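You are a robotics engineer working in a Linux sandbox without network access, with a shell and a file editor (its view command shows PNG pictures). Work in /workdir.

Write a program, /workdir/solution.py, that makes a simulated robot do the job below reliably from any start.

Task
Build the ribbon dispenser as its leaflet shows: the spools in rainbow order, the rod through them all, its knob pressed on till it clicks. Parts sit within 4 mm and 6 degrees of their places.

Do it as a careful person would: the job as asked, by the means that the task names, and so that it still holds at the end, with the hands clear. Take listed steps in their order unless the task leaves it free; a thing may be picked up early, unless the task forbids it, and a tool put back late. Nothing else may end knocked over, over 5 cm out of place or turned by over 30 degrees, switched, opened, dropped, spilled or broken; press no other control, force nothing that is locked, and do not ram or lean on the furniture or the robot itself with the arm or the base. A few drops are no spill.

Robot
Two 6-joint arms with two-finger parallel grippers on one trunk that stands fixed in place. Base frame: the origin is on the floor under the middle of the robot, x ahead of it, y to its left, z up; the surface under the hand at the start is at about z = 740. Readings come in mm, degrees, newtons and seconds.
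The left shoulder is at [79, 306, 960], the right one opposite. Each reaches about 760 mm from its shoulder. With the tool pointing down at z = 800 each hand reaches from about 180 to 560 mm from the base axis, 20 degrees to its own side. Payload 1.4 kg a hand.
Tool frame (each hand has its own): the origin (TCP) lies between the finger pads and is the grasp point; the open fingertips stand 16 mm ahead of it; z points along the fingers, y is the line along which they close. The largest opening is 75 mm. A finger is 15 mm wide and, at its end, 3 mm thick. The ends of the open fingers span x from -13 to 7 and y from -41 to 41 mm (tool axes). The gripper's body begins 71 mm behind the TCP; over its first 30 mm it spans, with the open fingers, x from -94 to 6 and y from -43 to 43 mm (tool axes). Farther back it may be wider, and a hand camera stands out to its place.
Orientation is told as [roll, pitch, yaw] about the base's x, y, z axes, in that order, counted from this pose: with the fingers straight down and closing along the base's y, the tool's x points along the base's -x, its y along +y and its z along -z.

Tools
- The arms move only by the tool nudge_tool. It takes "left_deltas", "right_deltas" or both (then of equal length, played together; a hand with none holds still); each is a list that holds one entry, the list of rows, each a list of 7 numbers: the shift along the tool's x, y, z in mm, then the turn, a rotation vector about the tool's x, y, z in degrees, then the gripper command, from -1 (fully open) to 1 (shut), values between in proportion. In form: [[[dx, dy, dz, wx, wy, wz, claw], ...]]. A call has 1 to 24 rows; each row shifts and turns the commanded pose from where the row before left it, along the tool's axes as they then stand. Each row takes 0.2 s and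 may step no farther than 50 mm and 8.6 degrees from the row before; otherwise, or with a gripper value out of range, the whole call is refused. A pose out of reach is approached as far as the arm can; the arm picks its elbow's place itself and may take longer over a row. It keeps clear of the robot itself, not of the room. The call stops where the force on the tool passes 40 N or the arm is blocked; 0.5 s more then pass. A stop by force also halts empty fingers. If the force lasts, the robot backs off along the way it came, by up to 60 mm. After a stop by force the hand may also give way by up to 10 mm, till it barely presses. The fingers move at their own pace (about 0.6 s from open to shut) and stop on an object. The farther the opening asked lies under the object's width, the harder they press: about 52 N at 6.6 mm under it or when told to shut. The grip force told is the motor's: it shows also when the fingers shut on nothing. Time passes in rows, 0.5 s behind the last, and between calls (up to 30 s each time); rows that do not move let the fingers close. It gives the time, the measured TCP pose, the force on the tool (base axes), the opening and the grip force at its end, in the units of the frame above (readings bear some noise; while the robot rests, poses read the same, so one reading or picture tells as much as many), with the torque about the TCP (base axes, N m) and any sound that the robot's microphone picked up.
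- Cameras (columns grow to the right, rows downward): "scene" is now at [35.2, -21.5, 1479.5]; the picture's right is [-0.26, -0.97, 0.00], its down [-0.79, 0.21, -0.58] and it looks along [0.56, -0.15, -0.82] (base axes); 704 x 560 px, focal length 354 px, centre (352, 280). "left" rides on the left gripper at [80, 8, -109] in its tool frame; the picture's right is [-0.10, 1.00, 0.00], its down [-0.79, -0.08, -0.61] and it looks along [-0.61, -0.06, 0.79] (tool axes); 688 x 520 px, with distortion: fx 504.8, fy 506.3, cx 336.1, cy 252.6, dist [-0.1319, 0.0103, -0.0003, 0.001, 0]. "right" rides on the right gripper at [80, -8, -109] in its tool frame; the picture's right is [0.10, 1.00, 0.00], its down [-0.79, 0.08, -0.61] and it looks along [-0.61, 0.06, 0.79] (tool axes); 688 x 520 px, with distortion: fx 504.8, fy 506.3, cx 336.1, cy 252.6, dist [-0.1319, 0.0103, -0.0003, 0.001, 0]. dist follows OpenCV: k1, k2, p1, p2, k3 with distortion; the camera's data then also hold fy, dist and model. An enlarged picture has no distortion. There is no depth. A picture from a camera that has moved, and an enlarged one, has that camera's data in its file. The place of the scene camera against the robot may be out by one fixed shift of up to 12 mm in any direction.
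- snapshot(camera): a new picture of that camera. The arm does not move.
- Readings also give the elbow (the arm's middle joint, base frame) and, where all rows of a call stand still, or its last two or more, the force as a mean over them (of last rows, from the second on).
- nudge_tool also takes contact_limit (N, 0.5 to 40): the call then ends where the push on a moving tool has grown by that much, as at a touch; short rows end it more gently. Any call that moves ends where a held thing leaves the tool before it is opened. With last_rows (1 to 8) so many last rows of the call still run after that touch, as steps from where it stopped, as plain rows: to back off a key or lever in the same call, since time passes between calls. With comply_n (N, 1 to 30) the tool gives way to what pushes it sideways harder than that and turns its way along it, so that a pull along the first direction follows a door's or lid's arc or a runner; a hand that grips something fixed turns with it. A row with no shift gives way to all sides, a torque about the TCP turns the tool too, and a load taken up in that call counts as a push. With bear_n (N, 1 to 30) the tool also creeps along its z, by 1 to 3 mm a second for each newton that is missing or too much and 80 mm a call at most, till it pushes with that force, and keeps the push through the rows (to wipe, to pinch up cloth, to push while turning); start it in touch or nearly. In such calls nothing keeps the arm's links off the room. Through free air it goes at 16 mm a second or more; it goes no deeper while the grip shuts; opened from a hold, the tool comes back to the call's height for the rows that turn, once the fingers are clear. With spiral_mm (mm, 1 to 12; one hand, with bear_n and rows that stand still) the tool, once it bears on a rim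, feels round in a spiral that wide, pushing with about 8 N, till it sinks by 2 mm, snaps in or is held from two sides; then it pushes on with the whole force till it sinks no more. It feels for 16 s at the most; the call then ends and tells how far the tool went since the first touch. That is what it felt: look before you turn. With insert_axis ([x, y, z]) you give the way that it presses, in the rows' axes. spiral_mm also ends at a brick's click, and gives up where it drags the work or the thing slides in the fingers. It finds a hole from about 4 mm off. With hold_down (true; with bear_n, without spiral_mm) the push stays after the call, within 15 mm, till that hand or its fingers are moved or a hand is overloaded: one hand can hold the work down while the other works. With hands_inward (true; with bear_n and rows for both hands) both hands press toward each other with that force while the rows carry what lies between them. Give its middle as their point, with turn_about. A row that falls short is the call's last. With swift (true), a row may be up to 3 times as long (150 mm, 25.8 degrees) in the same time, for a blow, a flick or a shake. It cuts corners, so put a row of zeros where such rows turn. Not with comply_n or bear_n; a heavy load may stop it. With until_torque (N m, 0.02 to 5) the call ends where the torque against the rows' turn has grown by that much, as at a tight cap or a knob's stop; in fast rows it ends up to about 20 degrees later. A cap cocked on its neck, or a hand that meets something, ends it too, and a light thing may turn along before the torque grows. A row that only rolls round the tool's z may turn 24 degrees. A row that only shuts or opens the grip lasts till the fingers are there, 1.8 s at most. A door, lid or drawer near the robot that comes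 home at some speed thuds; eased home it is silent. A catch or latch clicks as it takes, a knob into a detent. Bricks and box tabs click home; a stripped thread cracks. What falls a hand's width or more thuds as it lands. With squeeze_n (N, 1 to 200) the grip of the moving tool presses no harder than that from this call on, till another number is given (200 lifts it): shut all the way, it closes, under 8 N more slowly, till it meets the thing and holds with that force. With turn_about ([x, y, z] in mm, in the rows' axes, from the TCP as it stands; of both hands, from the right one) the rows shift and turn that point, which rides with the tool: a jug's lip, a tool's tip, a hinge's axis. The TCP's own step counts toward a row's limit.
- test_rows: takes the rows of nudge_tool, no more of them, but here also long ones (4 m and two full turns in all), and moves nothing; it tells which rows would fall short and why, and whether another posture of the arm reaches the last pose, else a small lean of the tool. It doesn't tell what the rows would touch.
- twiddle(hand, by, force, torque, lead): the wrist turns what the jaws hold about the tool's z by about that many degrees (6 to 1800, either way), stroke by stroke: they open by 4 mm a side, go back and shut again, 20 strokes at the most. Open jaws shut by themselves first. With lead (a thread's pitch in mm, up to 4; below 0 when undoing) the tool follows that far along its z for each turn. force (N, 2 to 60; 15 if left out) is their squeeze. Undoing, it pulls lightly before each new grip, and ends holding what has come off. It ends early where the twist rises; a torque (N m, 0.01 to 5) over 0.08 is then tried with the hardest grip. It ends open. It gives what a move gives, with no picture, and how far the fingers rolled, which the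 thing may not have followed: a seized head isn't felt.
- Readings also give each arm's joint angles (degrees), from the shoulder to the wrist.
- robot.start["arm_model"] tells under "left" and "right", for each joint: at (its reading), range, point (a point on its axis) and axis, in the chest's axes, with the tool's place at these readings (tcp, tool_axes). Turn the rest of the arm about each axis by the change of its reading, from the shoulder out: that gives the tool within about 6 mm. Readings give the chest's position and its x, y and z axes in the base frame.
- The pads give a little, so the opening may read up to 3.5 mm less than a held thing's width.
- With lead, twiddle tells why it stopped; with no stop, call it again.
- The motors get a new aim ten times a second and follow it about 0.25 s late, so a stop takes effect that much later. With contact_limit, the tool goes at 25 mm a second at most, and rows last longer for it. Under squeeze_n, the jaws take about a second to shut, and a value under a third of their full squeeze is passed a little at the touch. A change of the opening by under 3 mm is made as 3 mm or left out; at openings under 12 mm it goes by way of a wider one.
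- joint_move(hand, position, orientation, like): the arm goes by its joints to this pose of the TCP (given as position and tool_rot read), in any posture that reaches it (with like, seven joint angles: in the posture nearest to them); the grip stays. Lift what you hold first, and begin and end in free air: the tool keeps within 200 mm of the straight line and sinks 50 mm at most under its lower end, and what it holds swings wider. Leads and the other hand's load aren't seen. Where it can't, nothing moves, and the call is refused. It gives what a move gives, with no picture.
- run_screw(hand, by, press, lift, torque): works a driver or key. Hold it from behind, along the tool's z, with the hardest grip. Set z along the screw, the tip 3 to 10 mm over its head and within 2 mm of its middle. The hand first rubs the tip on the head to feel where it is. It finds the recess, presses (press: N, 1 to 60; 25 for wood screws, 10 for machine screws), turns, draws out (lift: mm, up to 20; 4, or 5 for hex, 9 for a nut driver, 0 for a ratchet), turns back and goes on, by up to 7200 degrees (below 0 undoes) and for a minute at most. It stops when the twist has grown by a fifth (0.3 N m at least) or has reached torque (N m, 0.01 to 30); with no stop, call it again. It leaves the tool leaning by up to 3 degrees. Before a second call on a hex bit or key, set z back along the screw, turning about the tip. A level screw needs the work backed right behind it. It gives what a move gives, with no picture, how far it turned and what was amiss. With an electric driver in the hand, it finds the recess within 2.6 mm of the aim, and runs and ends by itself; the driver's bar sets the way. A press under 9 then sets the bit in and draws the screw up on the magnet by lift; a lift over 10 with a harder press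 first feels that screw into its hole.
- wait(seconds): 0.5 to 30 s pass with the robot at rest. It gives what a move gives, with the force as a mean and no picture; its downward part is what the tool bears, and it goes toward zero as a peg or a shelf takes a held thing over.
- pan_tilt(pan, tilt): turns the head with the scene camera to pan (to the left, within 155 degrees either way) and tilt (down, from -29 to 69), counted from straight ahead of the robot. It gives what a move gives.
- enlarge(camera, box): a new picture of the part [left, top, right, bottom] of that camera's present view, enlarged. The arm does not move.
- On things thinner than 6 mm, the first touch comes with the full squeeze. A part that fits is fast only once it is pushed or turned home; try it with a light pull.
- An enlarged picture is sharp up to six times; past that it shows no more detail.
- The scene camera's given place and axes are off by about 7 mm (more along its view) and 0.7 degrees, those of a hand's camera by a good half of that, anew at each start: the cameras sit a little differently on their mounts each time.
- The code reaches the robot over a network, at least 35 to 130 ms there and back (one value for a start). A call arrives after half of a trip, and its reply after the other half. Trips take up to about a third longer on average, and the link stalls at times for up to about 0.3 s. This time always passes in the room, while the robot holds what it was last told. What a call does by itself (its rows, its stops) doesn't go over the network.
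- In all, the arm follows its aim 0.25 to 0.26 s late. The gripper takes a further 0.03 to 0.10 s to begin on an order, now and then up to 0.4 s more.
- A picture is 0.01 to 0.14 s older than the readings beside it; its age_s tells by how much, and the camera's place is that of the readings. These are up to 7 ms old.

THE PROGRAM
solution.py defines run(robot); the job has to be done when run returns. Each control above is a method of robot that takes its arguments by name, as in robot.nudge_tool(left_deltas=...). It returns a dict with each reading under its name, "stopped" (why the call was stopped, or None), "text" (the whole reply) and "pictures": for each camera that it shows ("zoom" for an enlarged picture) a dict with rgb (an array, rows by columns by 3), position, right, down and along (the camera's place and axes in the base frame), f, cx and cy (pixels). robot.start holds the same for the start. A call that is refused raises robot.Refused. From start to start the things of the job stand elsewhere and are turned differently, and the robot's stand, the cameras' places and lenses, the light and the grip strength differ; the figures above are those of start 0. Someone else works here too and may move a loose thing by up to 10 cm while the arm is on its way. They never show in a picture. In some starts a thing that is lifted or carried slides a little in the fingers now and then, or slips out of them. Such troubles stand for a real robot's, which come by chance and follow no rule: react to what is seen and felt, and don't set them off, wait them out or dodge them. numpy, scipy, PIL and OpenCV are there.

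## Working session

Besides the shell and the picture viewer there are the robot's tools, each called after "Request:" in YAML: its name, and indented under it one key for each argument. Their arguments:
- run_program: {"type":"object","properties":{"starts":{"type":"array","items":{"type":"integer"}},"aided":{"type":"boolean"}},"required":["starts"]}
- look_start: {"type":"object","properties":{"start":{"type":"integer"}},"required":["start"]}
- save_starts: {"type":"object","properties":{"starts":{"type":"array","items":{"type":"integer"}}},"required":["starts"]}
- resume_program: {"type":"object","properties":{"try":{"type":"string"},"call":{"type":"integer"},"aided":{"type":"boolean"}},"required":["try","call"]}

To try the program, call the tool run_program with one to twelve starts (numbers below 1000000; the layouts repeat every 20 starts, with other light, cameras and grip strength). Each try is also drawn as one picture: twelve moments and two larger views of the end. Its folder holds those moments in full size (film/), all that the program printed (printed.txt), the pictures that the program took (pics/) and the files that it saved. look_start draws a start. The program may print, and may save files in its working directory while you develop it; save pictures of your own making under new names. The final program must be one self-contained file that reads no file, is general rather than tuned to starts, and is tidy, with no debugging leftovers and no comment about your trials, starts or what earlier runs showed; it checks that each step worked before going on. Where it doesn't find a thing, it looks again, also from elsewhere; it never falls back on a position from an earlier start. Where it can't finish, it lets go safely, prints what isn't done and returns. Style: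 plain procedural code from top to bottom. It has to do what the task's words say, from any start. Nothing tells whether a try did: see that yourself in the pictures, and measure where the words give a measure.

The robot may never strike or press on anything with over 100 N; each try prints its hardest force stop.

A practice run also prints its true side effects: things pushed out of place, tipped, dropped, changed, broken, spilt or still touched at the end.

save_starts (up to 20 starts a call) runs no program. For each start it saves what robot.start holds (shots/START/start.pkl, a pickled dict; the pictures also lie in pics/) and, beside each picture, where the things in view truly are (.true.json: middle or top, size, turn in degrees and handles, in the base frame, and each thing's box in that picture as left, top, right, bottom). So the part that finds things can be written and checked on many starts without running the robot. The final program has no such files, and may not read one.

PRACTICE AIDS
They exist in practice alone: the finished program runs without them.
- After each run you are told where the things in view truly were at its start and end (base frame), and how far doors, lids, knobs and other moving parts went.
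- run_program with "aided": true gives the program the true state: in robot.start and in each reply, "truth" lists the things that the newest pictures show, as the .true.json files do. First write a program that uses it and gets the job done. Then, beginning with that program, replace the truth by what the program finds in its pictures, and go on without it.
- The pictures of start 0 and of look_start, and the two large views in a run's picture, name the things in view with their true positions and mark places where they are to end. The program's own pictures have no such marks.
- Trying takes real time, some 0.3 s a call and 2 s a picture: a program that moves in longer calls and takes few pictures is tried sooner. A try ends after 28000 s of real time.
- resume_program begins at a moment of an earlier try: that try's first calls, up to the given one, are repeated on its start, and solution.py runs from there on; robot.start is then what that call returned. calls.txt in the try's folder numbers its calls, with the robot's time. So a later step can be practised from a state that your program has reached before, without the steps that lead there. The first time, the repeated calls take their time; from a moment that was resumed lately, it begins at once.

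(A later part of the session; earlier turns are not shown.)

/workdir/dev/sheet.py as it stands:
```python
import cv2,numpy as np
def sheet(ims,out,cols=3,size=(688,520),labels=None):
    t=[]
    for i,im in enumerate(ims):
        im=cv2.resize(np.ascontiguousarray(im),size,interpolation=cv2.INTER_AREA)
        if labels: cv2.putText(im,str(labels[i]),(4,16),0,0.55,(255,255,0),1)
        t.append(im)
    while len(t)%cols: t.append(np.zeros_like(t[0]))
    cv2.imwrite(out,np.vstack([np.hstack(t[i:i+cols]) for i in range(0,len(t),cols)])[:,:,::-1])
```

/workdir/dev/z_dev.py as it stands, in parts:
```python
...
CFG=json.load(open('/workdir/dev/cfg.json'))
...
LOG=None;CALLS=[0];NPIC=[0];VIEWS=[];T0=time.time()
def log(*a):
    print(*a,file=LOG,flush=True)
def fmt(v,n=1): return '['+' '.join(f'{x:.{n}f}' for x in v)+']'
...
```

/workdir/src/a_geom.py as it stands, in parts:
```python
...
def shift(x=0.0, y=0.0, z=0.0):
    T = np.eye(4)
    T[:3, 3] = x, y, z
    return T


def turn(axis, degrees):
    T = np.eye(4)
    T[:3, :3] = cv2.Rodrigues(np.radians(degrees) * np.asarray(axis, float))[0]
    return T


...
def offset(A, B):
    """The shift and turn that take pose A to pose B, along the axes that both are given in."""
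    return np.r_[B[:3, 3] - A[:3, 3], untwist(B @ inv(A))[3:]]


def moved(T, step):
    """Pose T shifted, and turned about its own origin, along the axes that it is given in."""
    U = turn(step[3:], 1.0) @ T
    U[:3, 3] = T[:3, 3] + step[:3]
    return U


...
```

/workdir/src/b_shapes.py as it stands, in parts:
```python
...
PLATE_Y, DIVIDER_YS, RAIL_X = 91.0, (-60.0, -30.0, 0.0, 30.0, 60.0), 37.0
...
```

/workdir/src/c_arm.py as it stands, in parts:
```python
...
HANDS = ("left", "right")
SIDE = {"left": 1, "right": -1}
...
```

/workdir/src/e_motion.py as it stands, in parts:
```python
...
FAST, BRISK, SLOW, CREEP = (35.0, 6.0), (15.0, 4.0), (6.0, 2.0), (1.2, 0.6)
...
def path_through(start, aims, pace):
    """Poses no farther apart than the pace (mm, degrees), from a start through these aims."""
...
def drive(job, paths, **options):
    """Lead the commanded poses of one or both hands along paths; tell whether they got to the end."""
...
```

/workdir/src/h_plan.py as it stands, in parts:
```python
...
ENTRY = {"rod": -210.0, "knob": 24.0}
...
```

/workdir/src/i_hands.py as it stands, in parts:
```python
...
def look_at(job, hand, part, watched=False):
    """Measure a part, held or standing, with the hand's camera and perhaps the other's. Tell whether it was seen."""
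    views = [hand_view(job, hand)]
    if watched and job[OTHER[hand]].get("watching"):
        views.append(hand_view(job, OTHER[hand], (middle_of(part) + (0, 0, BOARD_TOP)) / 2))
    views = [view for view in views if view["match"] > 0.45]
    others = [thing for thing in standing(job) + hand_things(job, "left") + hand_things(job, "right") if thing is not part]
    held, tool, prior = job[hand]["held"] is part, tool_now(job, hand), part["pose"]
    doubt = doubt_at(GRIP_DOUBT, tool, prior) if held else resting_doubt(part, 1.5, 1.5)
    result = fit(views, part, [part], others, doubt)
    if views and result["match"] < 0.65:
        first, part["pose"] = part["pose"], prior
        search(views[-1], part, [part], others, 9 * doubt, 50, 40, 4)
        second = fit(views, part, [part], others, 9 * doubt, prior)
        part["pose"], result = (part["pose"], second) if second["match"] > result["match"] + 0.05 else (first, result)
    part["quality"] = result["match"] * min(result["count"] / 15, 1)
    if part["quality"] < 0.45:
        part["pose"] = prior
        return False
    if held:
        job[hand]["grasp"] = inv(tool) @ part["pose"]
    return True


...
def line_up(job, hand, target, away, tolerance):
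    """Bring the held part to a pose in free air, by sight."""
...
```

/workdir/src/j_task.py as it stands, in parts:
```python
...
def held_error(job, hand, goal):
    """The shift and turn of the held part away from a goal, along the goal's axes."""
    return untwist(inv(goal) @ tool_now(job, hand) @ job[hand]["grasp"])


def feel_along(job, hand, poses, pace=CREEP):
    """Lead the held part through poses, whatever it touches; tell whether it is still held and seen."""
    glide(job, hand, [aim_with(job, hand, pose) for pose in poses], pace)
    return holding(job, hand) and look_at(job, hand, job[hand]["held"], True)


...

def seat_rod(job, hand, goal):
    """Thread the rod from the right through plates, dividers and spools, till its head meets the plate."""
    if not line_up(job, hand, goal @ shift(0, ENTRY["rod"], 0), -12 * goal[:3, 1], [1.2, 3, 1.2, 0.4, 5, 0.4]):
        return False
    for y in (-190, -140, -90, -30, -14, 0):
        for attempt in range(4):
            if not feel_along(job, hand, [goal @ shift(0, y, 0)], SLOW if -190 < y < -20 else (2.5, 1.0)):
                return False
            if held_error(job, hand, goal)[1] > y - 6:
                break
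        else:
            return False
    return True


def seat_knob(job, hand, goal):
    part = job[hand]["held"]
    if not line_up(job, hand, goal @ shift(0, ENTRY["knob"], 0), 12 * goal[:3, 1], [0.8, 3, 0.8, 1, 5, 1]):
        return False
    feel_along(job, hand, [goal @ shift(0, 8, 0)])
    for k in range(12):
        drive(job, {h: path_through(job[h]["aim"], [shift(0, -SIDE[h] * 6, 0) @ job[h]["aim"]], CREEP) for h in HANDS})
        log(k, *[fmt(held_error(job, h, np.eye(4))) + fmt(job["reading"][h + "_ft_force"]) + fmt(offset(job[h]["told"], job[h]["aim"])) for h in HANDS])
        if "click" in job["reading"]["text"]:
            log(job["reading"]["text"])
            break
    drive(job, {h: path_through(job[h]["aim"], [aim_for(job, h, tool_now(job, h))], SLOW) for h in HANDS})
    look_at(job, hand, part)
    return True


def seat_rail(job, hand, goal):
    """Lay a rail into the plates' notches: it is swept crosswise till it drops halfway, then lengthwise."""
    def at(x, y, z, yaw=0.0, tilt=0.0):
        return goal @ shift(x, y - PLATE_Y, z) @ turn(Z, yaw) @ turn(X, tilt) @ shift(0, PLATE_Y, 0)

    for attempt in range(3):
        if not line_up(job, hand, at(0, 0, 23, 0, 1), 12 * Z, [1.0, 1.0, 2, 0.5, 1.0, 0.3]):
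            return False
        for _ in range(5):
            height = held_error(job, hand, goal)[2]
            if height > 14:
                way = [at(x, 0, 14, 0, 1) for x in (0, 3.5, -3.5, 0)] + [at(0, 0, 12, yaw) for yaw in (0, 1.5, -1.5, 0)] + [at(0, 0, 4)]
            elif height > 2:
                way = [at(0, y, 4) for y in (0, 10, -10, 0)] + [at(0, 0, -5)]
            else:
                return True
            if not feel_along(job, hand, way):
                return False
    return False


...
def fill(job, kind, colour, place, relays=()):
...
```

```bash
cd /workdir; cat dev/z_dev.py dev/lib.py dev/build.sh; ls runs runs/012_start12 | head -150 | tr '\n' ' '
```

```text
# ======================= DEV ONLY
import pickle,os,json,time,traceback
CFG=json.load(open('/workdir/dev/cfg.json'))
np.set_printoptions(precision=2,suppress=True,linewidth=220)
LOG=None;CALLS=[0];NPIC=[0];VIEWS=[];T0=time.time()
def log(*a):
    print(*a,file=LOG,flush=True)
def fmt(v,n=1): return '['+' '.join(f'{x:.{n}f}' for x in v)+']'
class Counted:
    def __init__(s,r): s.r=r;s.start=r.start;s.Refused=r.Refused
    def __getattr__(s,n):
        f=getattr(s.r,n)
        def g(**k):
            CALLS[0]+=1;r=f(**k)
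            t=r['text'].split('clock')[0].strip()
            if n=='nudge_tool' and (t or r['stopped']): log(f'   #{CALLS[0]} REMARK',r['stopped'],t[:300])
            for key in r:
                if 'sound' in key or 'heard' in key: log(f'   #{CALLS[0]} SOUND',r[key])
            return r
        return g
def draw(view,things,others,col,im):
    try: p,t,l=visible_edges(view,things,others)
    except ValueError: return
    if len(p):
        for (u,v) in edge_pixels(view,p[~l],t[~l])[0]: cv2.circle(im,(int(u*16),int(v*16)),8,col,-1,cv2.LINE_AA,4)
_hv=hand_view
def hand_view(job,hand,spot=None):
    before=tool_now(job,hand);v=_hv(job,hand,spot);v['hand']=hand;v['call']=CALLS[0]
    v['jump']=offset(before,tool_now(job,hand));VIEWS.append(v);del VIEWS[:-4]
    if v['match']<0.6 or norm(v['jump'][:3])>4 or CFG.get('views'): log(f"     #{CALLS[0]} view {hand} m{v['match']:.2f} jump {fmt(v['jump'])}")
    if v['match']<0.5: save(job,v,None)
    return v
def save(job,v,part):
    im=np.clip(v['rgb'],0,255).astype(np.uint8);hands=hand_things(job,'left')+hand_things(job,'right')
    draw(v,[t for t in standing(job) if t is not part],hands,(0,255,255),im)
    if part is not None: draw(v,[part],[t for t in standing(job)+hands if t is not part],(0,255,0),im)
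    cv2.imwrite(f"v{v['call']:04d}.jpg",im[:,:,::-1],[1,85])
_la=look_at
def look_at(job,hand,part,*a,**k):
    VIEWS.clear();g=job[hand].get('grasp');p0=part['pose'];r=_la(job,hand,part,*a,**k);held=job[hand]['held'] is part
    for v in VIEWS: save(job,v,part)
    log(f"   #{CALLS[0]} look {'held' if held else 'free'} {int(r)} q{part['quality']:.2f} m{fmt([v['match'] for v in VIEWS],2)} at {fmt(offset(np.eye(4),part['pose'] if part['pose'][0,0]>0 else part['pose']@turn(Z,180)))}",
        ('slid '+fmt(untwist(job[hand]['grasp']@inv(g)))) if held else 'tool '+fmt(apply(inv(part['pose']),tool_now(job,hand)[:3,3])),f"w{width_of(job,hand):.1f} F{fmt(job['reading'][hand+'_ft_force'],0)}")
    return r
_ri=run_in
def run_in(job,hand,aim,away):
    r=_ri(job,hand,aim,away)
    if CFG.get('lag'): log('      lag',fmt(job[hand]['lag']),fmt(np.degrees(joint_turns(job[hand],job[hand]['aim'])[0]-joint_turns(job[hand],job[hand]['told'])[0]),2))
    return r
_fm=find_missing
def find_missing(job,view):
    _fm(job,view);view['call']=CALLS[0];save(job,view,None);pickle.dump((view,job['parts']),open(f'fm{CALLS[0]}.pkl','wb'));log('missing',missing_parts(job))
_cb=check_board
def check_board(job):
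    a=job['board']['pose'];_cb(job)
    if a is not job['board']['pose']: log('   BOARD',fmt(untwist(job['board']['pose']),2))
_take=take
def take(job,part,plan):
    log(f"  #{CALLS[0]} take {plan['hand']} {part['colour']} {part['kind']} cost {plan['cost']:.1f}",fmt(tool_numbers(plan['start']@plan['grasp']),0),'->',fmt(tool_numbers(plan['goal']@plan['grasp']),0))
    return _take(job,part,plan)
def checkpoint(job,k):
    pickle.dump((CALLS[0],k,job['robot'].start,{n:v for n,v in job.items() if n!='robot'}),open(f'ck{k:02d}.pkl','wb'))
    log(f'== step {k} at call {CALLS[0]} clock {job["reading"]["clock"]} real {time.time()-T0:.0f}')
def run(robot):
    global LOG
    LOG=open('log.txt','w');robot=Counted(robot);first=0
    try:
        if robot.start.get('clock',1)>0.5 or 'arm_model' not in robot.start:
            CALLS[0],first,robot.start,job=pickle.load(open(CFG['resume'],'rb'));job['robot']=robot
            if 'board' not in job:
                job['board']=new_part('board','board',np.eye(4));job['scene']['pose']=pickle.load(open('/workdir/runs/011_start12/fm7.pkl','rb'))[0]['pose']
                for p in job['parts']: p['place']=p['goal']
            for p in job['parts']+[job['board']]: p['shape']=SHAPES[p['kind']]
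        else:
            job=begin(robot);log('missing',missing_parts(job),'kit',fmt(untwist(job['kit'])))
        for k,step in enumerate(steps()):
            if first<=k<CFG.get('last',99):
                checkpoint(job,k)
                if not fill(job,*step): print('FAILED',k);break
        else: checkpoint(job,min(CFG.get('last',99),k+1))
    except Exception:
        log(traceback.format_exc());print(traceback.format_exc()[-600:])
import glob,pickle,json,sys,time
for f in sorted(glob.glob('/workdir/src/[a-y]_*.py')): exec(compile(open(f).read(),f,'exec'))
from sheet import sheet
np.set_printoptions(precision=2,suppress=True,linewidth=200)
def overlay(view,things,others=(),scale=1,col=(0,255,0),im=None):
    if im is None: im=cv2.resize(np.clip(view['rgb'],0,255).astype(np.uint8),None,fx=scale,fy=scale,interpolation=cv2.INTER_CUBIC)
    p,t,l=visible_edges(view,things,others)
    px,n=edge_pixels(view,p,t)
    for (u,v),ll in zip((px+.5)*scale-.5,l): cv2.circle(im,(int(u*16),int(v*16)),10,(255,0,255) if ll else col,-1,cv2.LINE_AA,4)
    return im
def tool_of(r,h):
    T=shift(*r[h+'_position']);T[:3,:3]=Rotation.from_euler('xyz',r[h+'_tool_rot'],degrees=True).as_matrix();return T@DOWN
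def kit0():
    T=lambda k,x,y,z:dict(kind=k,shape=SHAPES[k],pose=shift(x,y,z))
    return [T('board',0,0,0),T('mat',-35,0,0)]+[T('plate',25,y,0) for y in (360,315)]+[T('divider',x,y,0) for x,y in ((70,260),(70,215),(70,170),(-25,260),(-25,215))]+[T('spool',x,y,28) for x in (-30,70) for y in (-200,-270,-340)]+[T('rod',-135,-9,16),T('rail',-110,-265,0),T('rail',-160,-265,0),T('knob',-110,200,12)]
def origin(s):
    c=json.load(open(f'/workdir/shots/{s%20}/pics/000_scene.true.json'))['things'][0]['centre'];return np.array([c[0]-25,c[1]-360,746])
MOUNT0={"left":twist([80.1,7.9,-108.9,-28.45,-31.35,91.78]),"right":twist([80.1,-7.9,-108.7,-30.56,-27.70,81.11])}
#!/bin/bash
# build.sh [extra dev file]: concatenates src into solution.py
cd /workdir; cat src/[a-y]_*.py $@ > solution.py; python3 -m py_compile solution.py && wc -l solution.py
runs: 002_start0 003_start0 004_start0 005_start4 006_start4 007_start4 008_start1 008_start10 008_start18 008_start4 008_start6 009_start12 010_start12 011_start12 012_start12  runs/012_start12: calls.txt ck07.pkl ck08.pkl ck09.pkl ck10.pkl ck11.pkl ck12.pkl ck13.pkl ck14.pkl film film.png log.txt pics printed.txt solution.py v0234.jpg v0236.jpg v0238.jpg v0240.jpg v0242.jpg v0246.jpg v0247.jpg v0249.jpg v0250.jpg v0252.jpg v0253.jpg v0255.jpg v0256.jpg v0258.jpg v0259.jpg v0261.jpg v0262.jpg v0264.jpg v0265.jpg v0270.jpg v0271.jpg v0273.jpg v0275.jpg v0277.jpg v0279.jpg v0281.jpg v0285.jpg v0286.jpg v0288.jpg v0289.jpg v0291.jpg v0292.jpg v0294.jpg v0295.jpg v0297.jpg v0298.jpg v0300.jpg v0301.jpg v0306.jpg v0307.jpg v0310.jpg v0312.jpg v0314.jpg v0316.jpg v0321.jpg v0322.jpg v0324.jpg v0325.jpg v0327.jpg v0328.jpg v0330.jpg v0331.jpg v0333.jpg v0334.jpg v0336.jpg v0337.jpg v0342.jpg v0343.jpg v0345.jpg v0347.jpg v0349.jpg v0351.jpg v0353.jpg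 v0357.jpg v0358.jpg v0360.jpg v0361.jpg v0363.jpg v0364.jpg v0366.jpg v0367.jpg v0369.jpg v0370.jpg v0372.jpg v0373.jpg v0378.jpg v0379.jpg v0381.jpg v0383.jpg v0385.jpg v0387.jpg v0391.jpg v0392.jpg v0394.jpg v0395.jpg v0397.jpg v0398.jpg v0400.jpg v0401.jpg v0403.jpg v0404.jpg v0406.jpg v0407.jpg v0412.jpg v0413.jpg v0415.jpg v0417.jpg v0419.jpg v0421.jpg v0425.jpg v0426.jpg v0428.jpg v0429.jpg v0431.jpg v0432.jpg v0434.jpg v0435.jpg v0437.jpg v0438.jpg v0440.jpg v0441.jpg v0446.jpg v0447.jpg v0449.jpg v0451.jpg v0453.jpg v0455.jpg 
```

View /workdir/runs/012_start12/v0496.jpg

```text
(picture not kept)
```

View /workdir/runs/012_start12/v0489.jpg

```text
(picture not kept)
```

```bash
cd /workdir; python3 - <<'E'
import re
p='src/i_hands.py';s=open(p).read()
s=s.replace('''    views = [view for view in views if view["match"] > 0.45]
''','''    views = views[:1] + [view for view in views[1:] if min(view["match"], views[0]["match"]) > 0.45]
''').replace('if views and result["match"] < 0.65:','if result["match"] < 0.65:')
open(p,'w').write(s)
p='src/j_task.py';s=open(p).read()
a=s.index('def seat_rod');b=s.index('def seat_rail')
s=s[:a]+'''def seat_rod(job, hand, goal):
    """Thread the rod from the right through plates, dividers and spools, till its head meets the plate."""
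    def at(y, aside=0.0, up=0.0):
        return goal @ shift(0, -PLATE_Y, 0) @ turn([up, 0, -aside], 0.31) @ shift(0, PLATE_Y + y, 0)

    if not line_up(job, hand, at(ENTRY["rod"]), -12 * goal[:3, 1], [1.2, 3, 1.2, 0.4, 5, 0.4]):
        return False
    for y in (-188, -110, -32, -12):
        for attempt in range(4):
            start = held_error(job, hand, goal)[1]
            way = [at(y, 0, -0.5)]
            if y == -12 or attempt:
                shares = np.linspace(0, 1, 23)
                way = [at(start + (y - start) * t, 3 * np.sin(19 * t), 1.5 * np.cos(19 * t) - 1.5) for t in shares] + way
            if not feel_along(job, hand, way, SLOW if y != -188 else (2.5, 1.0)):
                return False
            if held_error(job, hand, goal)[1] > y - 5:
                break
        else:
            return False
    return feel_along(job, hand, [at(1, 0, -4), at(0, 0, -4)])


def seat_knob(job, hand, goal):
    part = job[hand]["held"]
    if not line_up(job, hand, goal @ shift(0, ENTRY["knob"], 0), 12 * goal[:3, 1], [0.8, 3, 0.8, 1, 5, 1]):
        return False
    feel_along(job, hand, [goal @ shift(0, 8, 0)])
    rest = {h: job[h]["told"] for h in HANDS}
    for k in range(14):
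        aims = {}
        for h in HANDS:
            astray = offset(rest[h], job[h]["told"]) * [1, 0, 1, 1, 1, 1]
            aims[h] = moved(job[h]["aim"], -0.8 * astray + [0, -SIDE[h] * 5, 0, 0, 0, 0])
        drive(job, {h: path_through(job[h]["aim"], [aims[h]], CREEP) for h in HANDS})
        log(k, *[fmt(offset(rest[h], job[h]["told"])) + fmt(job["reading"][h + "_ft_force"]) + fmt(offset(job[h]["told"], job[h]["aim"])) for h in HANDS])
        if "click" in job["reading"]["text"]:
            log(job["reading"]["text"])
            break
    drive(job, {h: path_through(job[h]["aim"], [moved(job[h]["told"], job[h]["lag"])], SLOW) for h in HANDS})
    look_at(job, hand, part)
    return True


'''+s[b:]
open(p,'w').write(s)
E
echo '{"last":99,"resume":"/workdir/runs/012_start12/ck13.pkl"}' > dev/cfg.json; dev/build.sh dev/z_dev.py; grep -n "^447\|^448" runs/012_start12/calls.txt | cut -c1-200
```

```text
1480 solution.py
447:447 561.1 s enlarge
448:448 565.6 s nudge_tool
```

Request:
resume_program:
  try: "012_start12"
  call: 447

```text
start 12: the program ran to its end; ended at 966 s after 210 calls; force stops 0; side effects: none; picture: runs/013_start12/film.png
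truly, at the start (base frame, mm): wooden end plate middle [445.0, 340.0, 788.0], turned -90.0 degrees; wooden end plate middle [445.0, 295.0, 788.0], turned -90.0 degrees; white divider middle [490.0, 240.0, 783.0], turned -90.0 degrees; white divider middle [490.0, 195.0, 783.0], turned -90.0 degrees; white divider middle [490.0, 150.0, 783.0], turned -90.0 degrees; white divider middle [395.0, 240.0, 783.0], turned -90.0 degrees; white divider middle [395.0, 195.0, 783.0], turned -90.0 degrees; red satin spool middle [390.0, -290.0, 774.0], turned -180.0 degrees; orange satin spool middle [490.0, -220.0, 774.0], turned -180.0 degrees; yellow satin spool middle [390.0, -360.0, 774.0], turned -180.0 degrees; green satin spool middle [490.0, -360.0, 774.0], turned -180.0 degrees; blue satin spool middle [390.0, -220.0, 774.0], turned -180.0 degrees; purple satin spool middle [490.0, -290.0, 774.0], turned -180.0 degrees; wooden spool rod middle [285.0, -29.0, 762.0], turned -16.0 degrees; teal notched rail middle [310.0, -285.0, 756.0], turned -90.0 degrees; teal notched rail middle [260.0, -285.0, 756.0], turned -90.0 degrees
truly, at the end (base frame, mm): wooden end plate middle [416.0, 90.0, 803.0], turned -89.0 degrees; wooden end plate middle [418.0, -86.0, 803.0], turned -89.0 degrees; white divider middle [415.0, 58.0, 803.0], turned -89.0 degrees; white divider middle [416.0, 30.0, 794.0], turned -89.0 degrees; white divider middle [416.0, 1.0, 794.0], turned -90.0 degrees; white divider middle [416.0, -29.0, 794.0], turned -89.0 degrees; white divider middle [417.0, -57.0, 803.0], turned -90.0 degrees; red satin spool middle [417.0, 72.0, 796.0], turned 0.0 degrees; orange satin spool middle [417.0, 44.0, 796.0], turned 1.0 degrees; yellow satin spool middle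 [418.0, 14.0, 796.0], turned 1.0 degrees; green satin spool middle [418.0, -14.0, 796.0], turned 1.0 degrees; blue satin spool middle [418.0, -43.0, 796.0], turned 1.0 degrees; purple satin spool middle [419.0, -70.0, 796.0], turned 1.0 degrees; wooden spool rod middle [417.0, 1.0, 802.0], turned -179.0 degrees; teal notched rail middle [305.0, -262.0, 756.0], turned -90.0 degrees; teal notched rail middle [456.0, 23.0, 843.0], turned -89.0 degrees
FAILED 15
```

```bash
cd /workdir; cut -c1-260 runs/013_start12/log.txt | sed -n 9,200p
```

```text
   #460 look held 1 q0.76 m[0.69 0.65] at [0.6 -209.3 120.0 0.3 -0.5 0.6] slid [-0.4 0.3 0.8 -0.2 0.1 -0.2] w22.5 F[-1 2 -1]
   #463 look held 1 q0.65 m[0.66 0.65] at [-1.3 -217.4 43.6 -0.2 0.4 -0.1] slid [-0.3 -0.1 0.2 -0.1 -0.3 -0.1] w22.5 F[2 -1 0]
   #466 look held 1 q0.71 m[0.66 0.66] at [1.2 -213.3 48.1 0.1 -0.2 -0.2] slid [0.1 -0.0 -0.1 -0.0 0.2 -0.0] w22.5 F[2 -1 -0]
   #469 look held 1 q0.73 m[0.67 0.65] at [-0.2 -212.0 48.2 -0.0 -0.1 -0.2] slid [0.0 -0.0 -0.1 0.0 0.1 0.0] w22.5 F[1 -0 0]
   #472 look held 1 q0.72 m[0.67 0.61] at [0.6 -192.6 48.3 -0.3 -0.1 -0.1] slid [-0.1 0.0 0.1 0.0 0.2 0.0] w22.5 F[1 -2 -1]
   #475 look held 1 q0.70 m[0.64 0.65] at [-0.8 -113.9 47.8 -0.4 -0.0 0.4] slid [0.3 -0.1 -0.4 -0.3 0.3 -0.3] w22.5 F[3 -1 -1]
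   #478 look held 1 q0.91 m[0.67 0.65] at [0.2 -35.5 48.7 -0.2 -0.0 -0.2] slid [0.5 -0.0 -0.7 0.2 -0.1 0.3] w22.5 F[0 -1 -3]
     #481 view left m0.60 jump [-0.6 0.3 -0.0 -0.0 -0.0 -0.1]
   #481 look held 1 q0.82 m[0.65 0.60] at [0.7 -15.5 48.8 -0.6 -0.2 -0.2] slid [0.0 0.0 -0.0 0.1 0.1 0.1] w22.5 F[-0 0 -1]
   #484 look held 1 q0.77 m[0.62 0.62] at [0.3 -4.6 48.1 -1.3 -0.2 -0.2] slid [0.0 -0.0 -0.1 0.1 0.1 0.1] w22.5 F[-1 -1 -1]
== step 14 at call 484 clock 607.2 real 224
  #484 take left teal knob cost 1.1 [-110 209 18 -90 -44 0] -> [0 114 54 -90 -45 -0]
   #486 look free 1 q0.81 m[0.64] at [-110.4 200.6 12.3 0.8 -0.0 0.5] tool [-0.3 10.7 59.0] w38.1 F[-0 -0 1]
   #488 look free 1 q0.87 m[0.60] at [-110.0 201.2 12.5 0.7 0.0 0.3] tool [-0.6 8.3 30.7] w38.1 F[0 1 2]
     #490 view left m0.52 jump [-0.6 -0.9 -0.6 0.0 -0.0 -0.2]
   #490 look free 1 q0.89 m[0.52] at [-110.1 200.4 12.2 0.7 0.0 -0.5] tool [-1.4 7.9 5.2] w38.1 F[-0 0 1]
     #492 view left m0.50 jump [-0.3 0.2 -0.3 -0.0 -0.1 -0.1]
   #492 look held 1 q0.91 m[0.50] at [-110.2 200.3 12.1 0.7 -0.1 -0.5] slid [-0.3 0.3 0.0 -0.1 0.0 -0.1] w34.2 F[-0 -0 1]
   BOARD [-3.45 6.02 0.00 0.00 0.00 0.03]
     #496 view left m0.41 jump [-0.4 0.4 -0.3 0.1 -0.1 -0.0]
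   #496 look held 1 q0.93 m[0.41] at [-4.7 137.3 111.0 -0.6 0.1 0.1] slid [5.2 -0.0 5.5 0.3 -1.1 0.3] w22.5 F[-1 0 0]
     #498 view left m0.41 jump [-0.3 0.4 -0.1 0.0 -0.0 -0.1]
   #498 look held 1 q0.89 m[0.41] at [-4.3 135.8 48.6 -0.1 -0.1 0.2] slid [0.1 0.0 -0.1 -0.2 0.1 -0.2] w22.5 F[-6 1 1]
     #500 view left m0.41 jump [-0.2 0.2 -0.2 0.0 -0.1 -0.0]
   #500 look held 1 q0.89 m[0.41] at [-3.5 137.1 47.6 -0.3 0.1 0.1] slid [-0.1 -0.0 0.1 -0.1 0.1 -0.1] w22.5 F[0 0 0]
     #502 view left m0.41 jump [-0.5 0.3 -0.4 -0.0 -0.0 -0.1]
   #502 look held 1 q0.87 m[0.41] at [-4.2 129.1 45.3 1.2 0.5 0.9] slid [0.3 0.0 -0.3 0.1 -0.7 0.1] w22.5 F[-1 4 1]
0 [0.7 -1.2 -0.7 0.7 0.1 0.5][-0.5 4.2 1.5][0.2 -10.3 0.7 -2.4 -1.0 -1.6] [-0.5 0.9 -0.1 -0.1 -0.1 0.0][-1.8 -3.3 5.3][2.2 -0.3 -9.7 -1.8 0.1 -0.6]
1 [0.9 -2.0 -1.0 1.3 0.1 0.9][-1.7 6.1 0.4][-0.6 -14.5 1.6 -3.6 -1.1 -2.4] [-0.5 1.6 -0.1 -0.4 0.1 -0.1][-0.2 -4.9 6.3][2.6 4.0 -9.6 -1.4 -0.0 -0.5]
2 [1.2 -2.0 -1.6 1.3 0.0 0.8][-1.0 6.1 1.6][-1.6 -19.5 3.0 -4.7 -1.1 -3.0] [-0.7 2.3 0.5 -1.5 0.2 -0.4][0.6 -6.4 5.9][3.2 8.3 -10.1 0.0 -0.2 -0.1]
3 [1.5 -2.9 -2.9 1.0 -0.0 0.7][-0.8 8.2 1.4][-2.8 -23.6 5.6 -5.4 -1.1 -3.5] [-0.8 2.6 0.5 -1.6 0.4 -0.5][-2.4 -6.7 6.3][3.9 13.0 -10.5 1.3 -0.6 0.2]
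4 [1.9 -3.9 -3.2 1.1 -0.0 0.7][0.9 8.4 1.6][-4.4 -27.6 8.2 -6.3 -1.1 -4.0] [-0.8 3.0 0.4 -1.5 0.5 -0.5][-2.0 -7.0 8.1][4.5 17.6 -10.8 2.5 -1.0 0.7]
5 [2.6 -4.9 -3.7 1.2 -0.6 0.5][2.3 8.6 -0.8][-6.6 -31.6 11.3 -7.3 -0.5 -4.4] [-0.6 3.8 0.6 -1.1 0.3 -0.7][1.1 -7.5 8.6][5.0 21.8 -11.3 3.3 -1.1 1.3]
6 [2.6 -5.2 -4.1 1.4 -0.4 0.9][1.1 10.4 0.0][-8.6 -36.3 14.7 -8.5 -0.2 -5.2] [-0.8 5.1 0.4 -0.9 0.3 -0.6][-4.7 -9.9 9.8][5.7 25.5 -11.6 3.9 -1.4 1.7]
7 [2.3 -4.9 -4.0 1.5 -0.1 0.8][0.4 10.8 -0.4][-10.4 -41.6 17.9 -9.8 -0.2 -5.8] [-0.2 7.6 0.3 -0.4 0.4 -0.5][-3.8 -10.5 9.9][5.7 28.0 -11.8 4.2 -1.7 2.1]
8 [2.4 -4.6 -4.4 1.6 -0.2 1.1][0.6 12.1 -1.2][-12.3 -46.9 21.5 -11.1 -0.1 -6.7] [0.2 10.3 0.3 -0.3 0.3 -0.6][-4.4 -12.2 10.8][5.5 30.3 -12.1 4.4 -1.9 2.6]
9 [0.2 -4.7 -5.0 1.6 0.5 1.1][2.5 12.4 -1.7][-12.0 -51.8 25.6 -12.5 -0.6 -7.5] [1.0 15.0 -0.6 0.2 0.1 -0.2][-4.6 -11.4 10.3][4.5 30.6 -11.4 4.1 -2.0 2.7]
10 [0.2 -5.3 -4.9 1.2 0.3 0.8][2.4 13.5 -2.3][-12.2 -56.2 29.6 -13.3 -0.8 -8.2] [1.3 16.1 -0.4 -0.1 0.2 -0.1][-4.7 -13.4 11.0][3.4 34.5 -11.1 4.3 -2.1 2.7]
11 [0.1 -5.8 -4.4 1.3 0.4 0.6][0.7 12.5 -1.9][-12.2 -60.7 33.0 -14.4 -1.1 -8.6] [1.3 17.4 -0.8 -0.8 0.2 -0.4][-3.2 -15.2 12.5][2.4 38.2 -10.4 5.0 -2.2 3.1]
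12 [-0.7 -10.4 -2.8 0.4 0.6 0.4][0.7 15.0 -0.8][-11.5 -61.1 34.9 -14.6 -1.7 -8.9] [3.8 23.7 -0.5 -0.9 -1.5 0.2][-1.9 -14.6 10.3][-1.2 36.9 -10.1 5.7 -0.7 2.9]
13 [-0.0 -12.4 -1.2 0.5 0.5 0.8][0.4 16.0 0.2][-11.6 -64.1 35.6 -15.0 -2.1 -9.7] [3.7 24.0 -0.6 -0.8 -0.9 -0.4][-2.6 -13.4 12.7][-4.1 41.6 -9.6 6.4 -0.2 3.2]
     #518 view left m0.40 jump [-0.6 0.2 0.0 0.0 -0.1 -0.0]
   #518 look held 0 q0.44 m[0.40] at [-5.3 122.3 42.2 3.1 1.7 2.4] slid [-0.0 -0.0 0.0 0.0 0.0 0.0] w22.2 F[1 2 0]
     #527 view left m0.35 jump [-0.3 0.3 -0.0 -0.0 -0.0 -0.1]
   #527 look free 1 q0.47 m[0.35] at [-4.8 129.4 39.5 4.6 1.8 2.5] tool [-4.1 3.6 56.7] w32.4 F[-0 -0 -0]
== step 15 at call 527 clock 676.5 real 380
  #527 take right teal rail cost 1.3 [-161 -266 26 91 20 -4] -> [34 6 98 90 20 0]
     #530 view right m0.60 jump [4.3 -2.0 -0.1 -0.2 0.0 -0.2]
   #530 look free 1 q0.90 m[0.60] at [-159.2 -266.3 -0.0 -0.4 -3.5 0.0] tool [8.5 -0.5 78.9] w19.8 F[0 0 1]
   #532 look free 1 q0.97 m[0.68] at [-159.6 -266.3 0.1 -0.0 -2.2 -0.1] tool [2.5 -0.8 50.9] w19.8 F[-2 -1 2]
   #534 look free 1 q0.97 m[0.71] at [-159.4 -266.2 0.4 0.3 -2.3 -0.0] tool [0.8 -0.7 51.2] w19.8 F[-1 0 0]
   #536 look free 1 q0.95 m[0.67] at [-159.1 -266.3 0.9 -0.0 -2.7 -0.1] tool [-0.2 -0.2 24.7] w19.8 F[-1 -0 1]
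     #538 view right m0.59 jump [1.2 0.8 0.2 -0.1 0.2 -0.0]
   #538 look held 1 q0.91 m[0.59] at [-159.6 -265.7 2.2 -0.6 -2.3 0.1] slid [-0.4 1.6 -1.1 -0.2 0.5 -0.0] w5.1 F[0 0 2]
   BOARD [-6.87 21.42 0.00 0.00 0.00 0.74]
     #544 view right m0.35 jump [0.4 0.3 -0.2 0.1 -0.0 -0.0]
     #545 view left m0.33 jump [-0.4 0.2 -0.2 0.0 -0.1 -0.1]
   #545 look held 1 q0.91 m[0.35 0.33] at [26.4 24.2 109.2 1.3 -0.7 0.7] slid [0.1 -0.1 0.5 -0.2 -0.4 0.3] w4.8 F[-2 -1 -0]
     #547 view right m0.33 jump [0.4 0.4 0.0 -0.0 -0.1 -0.0]
     #548 view left m0.36 jump [-0.4 0.2 -0.2 0.0 -0.1 -0.0]
   #548 look held 1 q0.95 m[0.33 0.36] at [30.5 26.2 106.1 2.5 -0.0 0.4] slid [-1.0 -0.1 -1.0 -0.1 -1.6 0.2] w4.8 F[-2 -1 3]
     #550 view right m0.29 jump [0.6 0.2 -0.3 0.1 -0.0 -0.1]
     #551 view left m0.32 jump [-0.4 0.2 -0.2 0.0 -0.0 -0.1]
   #551 look held 1 q0.95 m[0.29 0.32] at [33.8 28.4 105.4 2.4 -1.1 0.9] slid [-0.1 0.0 0.1 0.0 0.3 -0.0] w4.8 F[3 3 7]
     #553 view right m0.33 jump [0.4 0.0 0.0 0.0 -0.1 -0.1]
     #554 view left m0.33 jump [-0.3 0.2 -0.2 0.0 -0.0 -0.1]
   #554 look held 1 q0.95 m[0.33 0.33] at [35.0 26.2 105.3 2.2 -1.1 0.9] slid [-0.1 0.0 0.2 -0.0 -0.1 0.0] w4.8 F[2 2 8]
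     #556 view right m0.40 jump [0.5 0.1 -0.1 -0.0 -0.1 -0.1]
     #557 view left m0.32 jump [-0.3 0.2 -0.1 0.1 -0.0 -0.1]
   #557 look held 1 q0.94 m[0.40 0.32] at [32.1 21.6 105.2 1.9 -0.3 0.3] slid [-0.3 -0.0 0.1 -0.0 -0.8 0.0] w4.8 F[1 0 8]
     #559 view right m0.37 jump [0.2 0.0 -0.1 0.1 -0.1 -0.0]
     #560 view left m0.34 jump [-0.3 0.2 -0.2 0.1 -0.1 -0.1]
   #560 look held 1 q0.94 m[0.37 0.34] at [31.5 20.6 101.9 -0.4 -0.1 0.7] slid [-0.1 0.0 -0.1 0.0 0.9 0.0] w4.8 F[4 3 7]
     #563 view right m0.31 jump [0.6 0.2 0.1 0.1 -0.1 -0.1]
     #564 view left m0.32 jump [-0.6 -0.0 -0.3 0.1 -0.1 -0.1]
   #564 look held 1 q0.91 m[0.31 0.32] at [38.8 24.9 99.4 -1.4 -2.6 1.0] slid [0.1 0.1 -0.4 0.1 2.7 -0.2] w4.8 F[1 0 10]
     #567 view right m0.36 jump [0.4 0.0 0.1 0.0 -0.1 -0.1]
     #568 view left m0.34 jump [-0.6 -0.0 -0.3 -0.0 0.0 -0.1]
   #568 look held 1 q0.90 m[0.36 0.34] at [39.8 28.5 99.1 -0.6 -2.3 0.8] slid [-0.3 -0.1 -0.8 -0.0 2.9 0.1] w4.8 F[1 0 10]
     #571 view right m0.34 jump [0.2 0.4 -0.1 0.0 -0.1 0.0]
     #572 view left m0.35 jump [-0.6 -0.0 -0.3 -0.0 -0.0 -0.1]
   #572 look held 1 q0.90 m[0.34 0.35] at [43.8 30.3 97.5 -1.5 -4.4 1.8] slid [-0.5 0.0 0.4 0.6 3.7 -0.8] w5.1 F[-0 0 9]
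     #575 view right m0.34 jump [0.6 0.1 -0.2 0.1 -0.1 -0.1]
     #576 view left m0.32 jump [-0.6 -0.0 -0.4 -0.0 -0.0 -0.0]
   #576 look held 1 q0.94 m[0.34 0.32] at [43.5 28.0 91.9 -3.8 -3.1 1.3] slid [-0.2 0.1 -0.4 0.2 6.1 0.0] w5.1 F[3 2 8]
     #579 view right m0.32 jump [0.5 -0.5 -0.1 0.1 -0.0 -0.1]
     #580 view left m0.31 jump [-0.6 -0.0 -0.4 -0.0 -0.1 -0.0]
   #580 look held 1 q0.78 m[0.32 0.31] at [41.8 27.9 93.8 -1.0 -3.1 1.3] slid [-2.5 0.1 -2.9 0.3 3.0 -0.2] w5.1 F[2 1 6]
     #582 view right m0.35 jump [-0.0 -0.2 0.0 0.0 -0.0 -0.1]
     #583 view left m0.37 jump [-0.6 -0.0 -0.4 0.0 -0.1 -0.0]
   #583 look held 1 q0.93 m[0.35 0.37] at [34.1 21.1 93.2 -1.2 0.3 0.5] slid [1.5 -0.0 2.1 -0.8 2.0 1.2] w5.1 F[2 2 3]
     #585 view right m0.37 jump [0.9 -0.7 -0.1 0.1 -0.1 -0.1]
     #586 view left m0.34 jump [-0.5 -0.1 0.1 -0.0 -0.1 -0.0]
   #586 look held 1 q0.94 m[0.37 0.34] at [27.5 17.8 94.3 -1.1 1.0 0.1] slid [0.4 0.1 0.6 -0.1 1.1 0.0] w5.1 F[-2 -0 4]
     #588 view right m0.37 jump [0.4 -0.2 -0.1 0.0 -0.0 -0.0]
     #589 view left m0.37 jump [-0.5 -0.0 0.2 -0.0 -0.1 -0.0]
   #589 look held 1 q0.94 m[0.37 0.37] at [27.8 18.1 94.7 -1.0 1.1 0.3] slid [-0.2 -0.0 -0.0 -0.3 1.3 0.4] w5.1 F[3 1 3]
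     #591 view right m0.35 jump [0.4 -0.2 -0.0 0.1 -0.1 -0.0]
     #592 view left m0.37 jump [-0.4 0.2 -0.0 0.0 0.0 -0.1]
   #592 look held 1 q0.95 m[0.35 0.37] at [27.9 19.9 94.4 -0.8 0.2 0.7] slid [0.0 0.0 -0.0 0.1 1.7 -0.2] w5.1 F[2 1 4]
     #594 view right m0.33 jump [0.2 -0.1 0.3 0.1 -0.0 0.0]
     #595 view left m0.36 jump [-0.4 0.2 -0.0 0.0 0.0 -0.1]
   #595 look held 1 q0.95 m[0.33 0.36] at [27.5 20.5 96.0 0.3 0.1 1.0] slid [0.0 -0.0 -0.0 0.2 0.2 -0.3] w5.1 F[-0 -1 4]
     #598 view right m0.31 jump [0.5 -0.1 0.0 0.1 -0.0 -0.0]
     #599 view left m0.36 jump [-0.4 0.1 0.1 0.0 -0.0 -0.1]
   #599 look held 1 q0.62 m[0.31 0.36] at [39.1 28.5 95.1 2.6 -2.2 0.6] slid [-4.6 -0.9 -3.9 0.6 -0.0 0.0] w5.1 F[0 -0 6]
     #602 view right m0.32 jump [0.4 -0.2 -0.2 0.1 -0.0 -0.0]
     #603 view left m0.36 jump [-0.5 0.2 -0.0 0.0 -0.0 -0.1]
   #603 look held 1 q0.77 m[0.32 0.36] at [39.2 33.7 89.7 2.4 -1.4 1.4] slid [-0.9 0.4 3.5 -0.6 1.3 0.5] w5.1 F[-0 0 4]
     #607 view right m0.32 jump [0.6 -0.0 -0.1 0.1 -0.1 -0.1]
     #608 view left m0.35 jump [-0.5 0.2 0.0 0.0 -0.0 -0.1]
   #608 look held 1 q0.67 m[0.32 0.35] at [40.0 28.5 90.7 3.1 -2.3 1.1] slid [0.3 -0.7 -0.8 0.4 0.0 -0.1] w5.1 F[-0 -0 4]
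     #611 view right m0.32 jump [0.4 -0.5 -0.1 0.1 -0.1 -0.1]
     #612 view left m0.35 jump [-0.5 0.2 0.0 0.0 -0.0 -0.1]
   #612 look held 1 q0.69 m[0.32 0.35] at [39.9 29.8 89.8 3.1 -2.1 1.1] slid [-0.2 0.2 0.4 -0.0 -0.1 -0.1] w5.1 F[0 -1 8]
     #615 view right m0.33 jump [0.6 -0.7 -0.4 0.1 -0.1 -0.0]
     #616 view left m0.35 jump [-0.4 0.2 -0.1 0.0 -0.0 -0.1]
   #616 look held 1 q0.65 m[0.33 0.35] at [40.6 29.5 89.8 3.1 -2.1 1.2] slid [-0.1 0.1 0.3 0.0 -0.0 -0.1] w5.1 F[1 1 5]
     #618 view right m0.39 jump [0.6 -0.1 -0.2 0.0 -0.1 -0.1]
     #619 view left m0.39 jump [-0.4 0.2 0.0 0.0 -0.0 -0.1]
   #619 look held 1 q0.71 m[0.39 0.39] at [34.5 23.4 95.0 1.4 -0.4 1.2] slid [1.0 -0.0 -0.1 -0.1 0.7 0.2] w5.1 F[0 1 2]
     #621 view right m0.37 jump [0.4 -0.1 -0.1 0.1 -0.1 -0.1]
     #622 view left m0.42 jump [-0.3 0.2 0.0 0.0 -0.0 -0.1]
   #622 look held 1 q0.69 m[0.37 0.42] at [31.8 21.6 96.2 0.6 -0.7 0.7] slid [0.4 0.1 0.2 0.1 0.3 -0.2] w5.1 F[3 1 1]
     #624 view right m0.37 jump [0.4 0.0 -0.4 0.0 -0.1 -0.0]
     #625 view left m0.41 jump [-0.4 0.2 0.0 0.0 -0.0 -0.1]
   #625 look held 1 q0.73 m[0.37 0.41] at [30.1 21.2 95.7 0.5 0.1 0.4] slid [0.3 -0.0 0.5 -0.0 0.4 0.1] w5.1 F[-0 -0 2]
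     #627 view right m0.34 jump [0.2 -0.2 -0.2 0.1 -0.1 -0.0]
     #628 view left m0.40 jump [-0.4 0.2 0.0 0.0 -0.0 -0.1]
   #628 look held 1 q0.71 m[0.34 0.40] at [30.2 20.8 94.9 1.2 -0.2 0.9] slid [0.1 0.2 -0.0 0.1 -0.1 -0.3] w5.1 F[0 1 2]
     #630 view right m0.36 jump [0.6 -0.2 -0.1 0.1 -0.1 0.0]
     #631 view left m0.42 jump [-0.4 0.1 0.0 0.0 -0.0 -0.1]
   #631 look held 1 q0.73 m[0.36 0.42] at [30.0 21.7 95.3 0.9 -0.1 0.6] slid [-0.1 0.0 0.1 -0.0 -0.0 0.0] w5.1 F[1 0 1]
     #634 view right m0.39 jump [0.5 -0.1 -0.3 0.1 -0.0 -0.0]
     #635 view left m0.41 jump [-0.4 0.2 0.0 0.0 -0.0 -0.1]
   #635 look held 1 q0.72 m[0.39 0.41] at [35.6 26.4 89.3 2.0 -0.6 1.0] slid [0.0 -0.1 0.1 -0.1 0.1 0.2] w5.1 F[-1 -2 4]
     #638 view right m0.33 jump [0.7 -0.0 -0.2 0.0 -0.1 -0.1]
     #639 view left m0.41 jump [-0.4 0.1 0.0 0.0 -0.0 -0.1]
   #639 look held 1 q0.74 m[0.33 0.41] at [35.8 26.8 89.0 2.1 -1.0 1.1] slid [-0.0 0.1 0.0 0.0 -0.1 -0.1] w5.1 F[-0 -1 4]
     #642 view right m0.37 jump [0.3 -0.2 -0.2 0.1 -0.1 -0.1]
     #643 view left m0.41 jump [-0.4 0.1 0.0 0.0 -0.0 -0.1]
   #643 look held 1 q0.70 m[0.37 0.41] at [36.6 26.4 88.4 2.0 -1.1 0.9] slid [0.1 -0.0 0.0 0.0 -0.0 -0.1] w5.1 F[-1 -1 4]
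     #646 view right m0.36 jump [0.4 -0.3 -0.0 0.1 -0.1 -0.1]
     #647 view left m0.40 jump [-0.5 0.1 0.0 0.0 -0.1 -0.1]
   #647 look held 1 q0.71 m[0.36 0.40] at [36.4 26.7 88.5 1.9 -1.1 1.0] slid [0.1 0.0 0.0 -0.0 -0.0 0.0] w5.1 F[0 -0 4]
     #650 view right m0.34 jump [0.5 0.0 -0.2 0.0 -0.1 -0.1]
     #651 view left m0.42 jump [-0.5 0.1 0.0 0.0 -0.1 -0.1]
   #651 look held 1 q0.71 m[0.34 0.42] at [37.0 26.6 88.0 1.9 -1.4 0.8] slid [0.1 -0.0 -0.0 0.1 -0.0 -0.2] w5.1 F[-0 -0 3]
     #656 view right m0.39 jump [0.4 -0.6 -0.5 0.0 -0.0 -0.1]
     #657 view left m0.39 jump [-0.5 0.2 0.0 0.0 -0.1 -0.1]
   #657 look free 1 q0.86 m[0.39 0.39] at [37.3 27.5 88.1 1.1 -1.3 1.2] tool [-5.1 -8.6 51.6] w14.1 F[4 1 -1]
```

```bash
cd /workdir; cat dev/sheet.py; ls runs/013_start12/film; python3 -c "
import sys;sys.path.insert(0,'dev')
import cv2,numpy as np
ims=[cv2.resize(cv2.imread(f'runs/013_start12/v{n:04d}.jpg'),(500,374)) for n in (483,496,502,518,526,527) if cv2.imread(f'runs/013_start12/v{n:04d}.jpg') is not None]
ims+=[ims[0]*0]*(6-len(ims))
cv2.imwrite('/tmp/a.png',np.vstack([np.hstack(ims[:3]),np.hstack(ims[3:6])]))" 2>/dev/null; ls runs/013_start12/v05[0-3]*
```

```text
import cv2,numpy as np
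def sheet(ims,out,cols=3,size=(688,520),labels=None):
    t=[]
    for i,im in enumerate(ims):
        im=cv2.resize(np.ascontiguousarray(im),size,interpolation=cv2.INTER_AREA)
        if labels: cv2.putText(im,str(labels[i]),(4,16),0,0.55,(255,255,0),1)
        t.append(im)
    while len(t)%cols: t.append(np.zeros_like(t[0]))
    cv2.imwrite(out,np.vstack([np.hstack(t[i:i+cols]) for i in range(0,len(t),cols)])[:,:,::-1])
00_314s.png
01_351s.png
02_391s.png
03_437s.png
04_485s.png
05_539s.png
06_568s.png
07_638s.png
08_708s.png
09_793s.png
10_880s.png
11_966s.png
runs/013_start12/v0500.jpg
runs/013_start12/v0502.jpg
runs/013_start12/v0518.jpg
runs/013_start12/v0527.jpg
runs/013_start12/v0530.jpg
runs/013_start12/v0532.jpg
runs/013_start12/v0534.jpg
runs/013_start12/v0536.jpg
runs/013_start12/v0538.jpg
```

View /tmp/a.png

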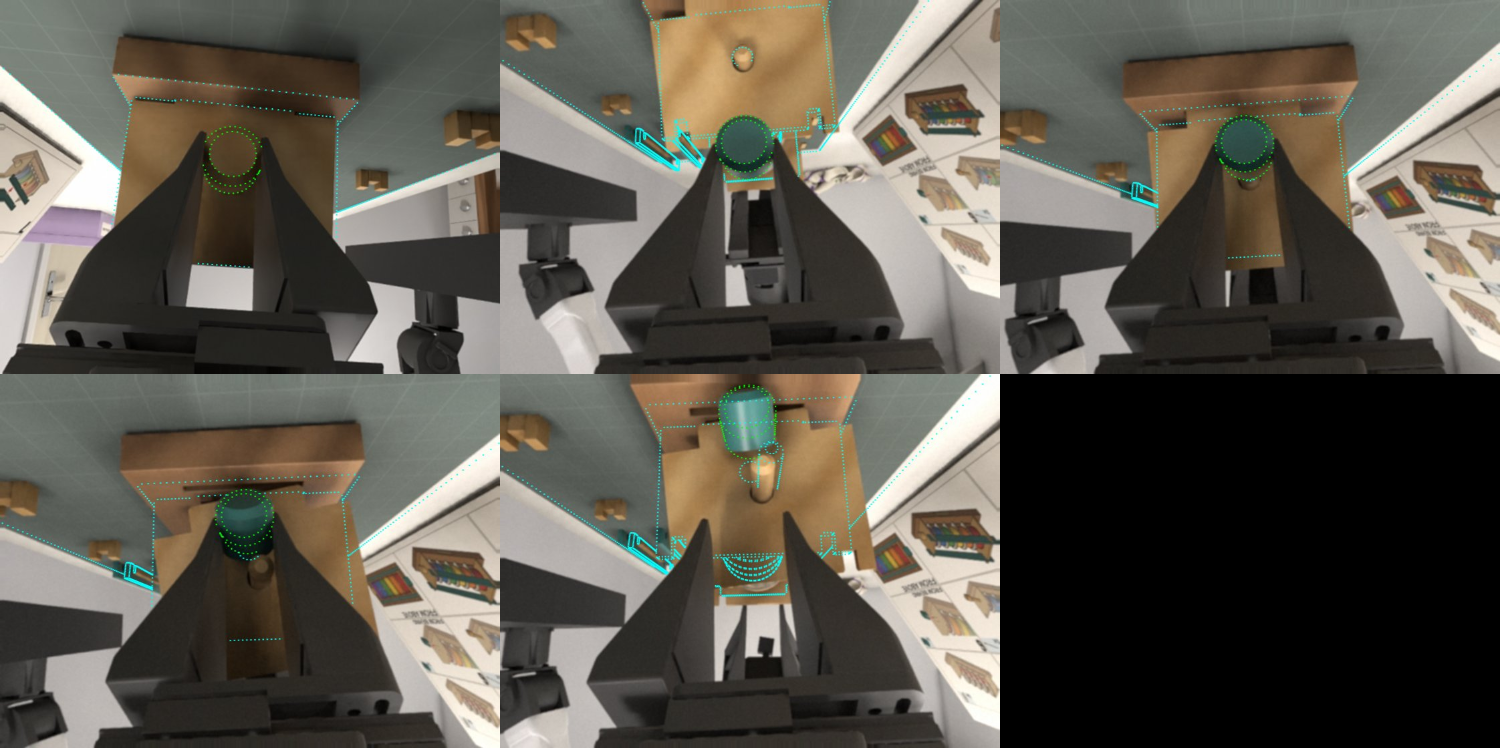

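```bash
cd /workdir; python3 - <<'E'
p='dev/z_dev.py';s=open(p).read()
s=s.replace('''            for key in r:
                if 'sound' in key''','''            if 'left_position' in r: print(CALLS[0],n[:5],r['clock'],','.join(x[0]+str(len(k[x][0])) for x in k if 'deltas' in x),*[fmt(r[h+'_position'])+fmt(r[h+'_tool_rot'])+'F'+fmt(r[h+'_ft_force'])+f"w{r[h+'_width']} g{r[h+'_gripper_force']} |" for h in HANDS],file=TRACE,flush=True)
            for key in r:
                if 'sound' in key''').replace("global LOG\n    LOG=open('log.txt','w')","global LOG,TRACE\n    TRACE=open('trace.txt','w');LOG=open('log.txt','w')")
s=s.replace("if not fill(job,*step): print('FAILED',k);break","if not fill(job,*step): print('FAILED',k);break")
s=s.replace("            CALLS[0]+=1;r=f(**k)","            if CALLS[0]>=CFG.get('calls',1e9): raise SystemError('call limit')\n            CALLS[0]+=1;r=f(**k)")
s=s.replace("    except Exception:","    except SystemError: pass\n    except Exception:")
open(p,'w').write(s)
E
echo '{"last":15,"calls":497,"resume":"/workdir/runs/013_start12/ck14.pkl"}' > dev/cfg.json; dev/build.sh dev/z_dev.py
```

```text
1483 solution.py
```

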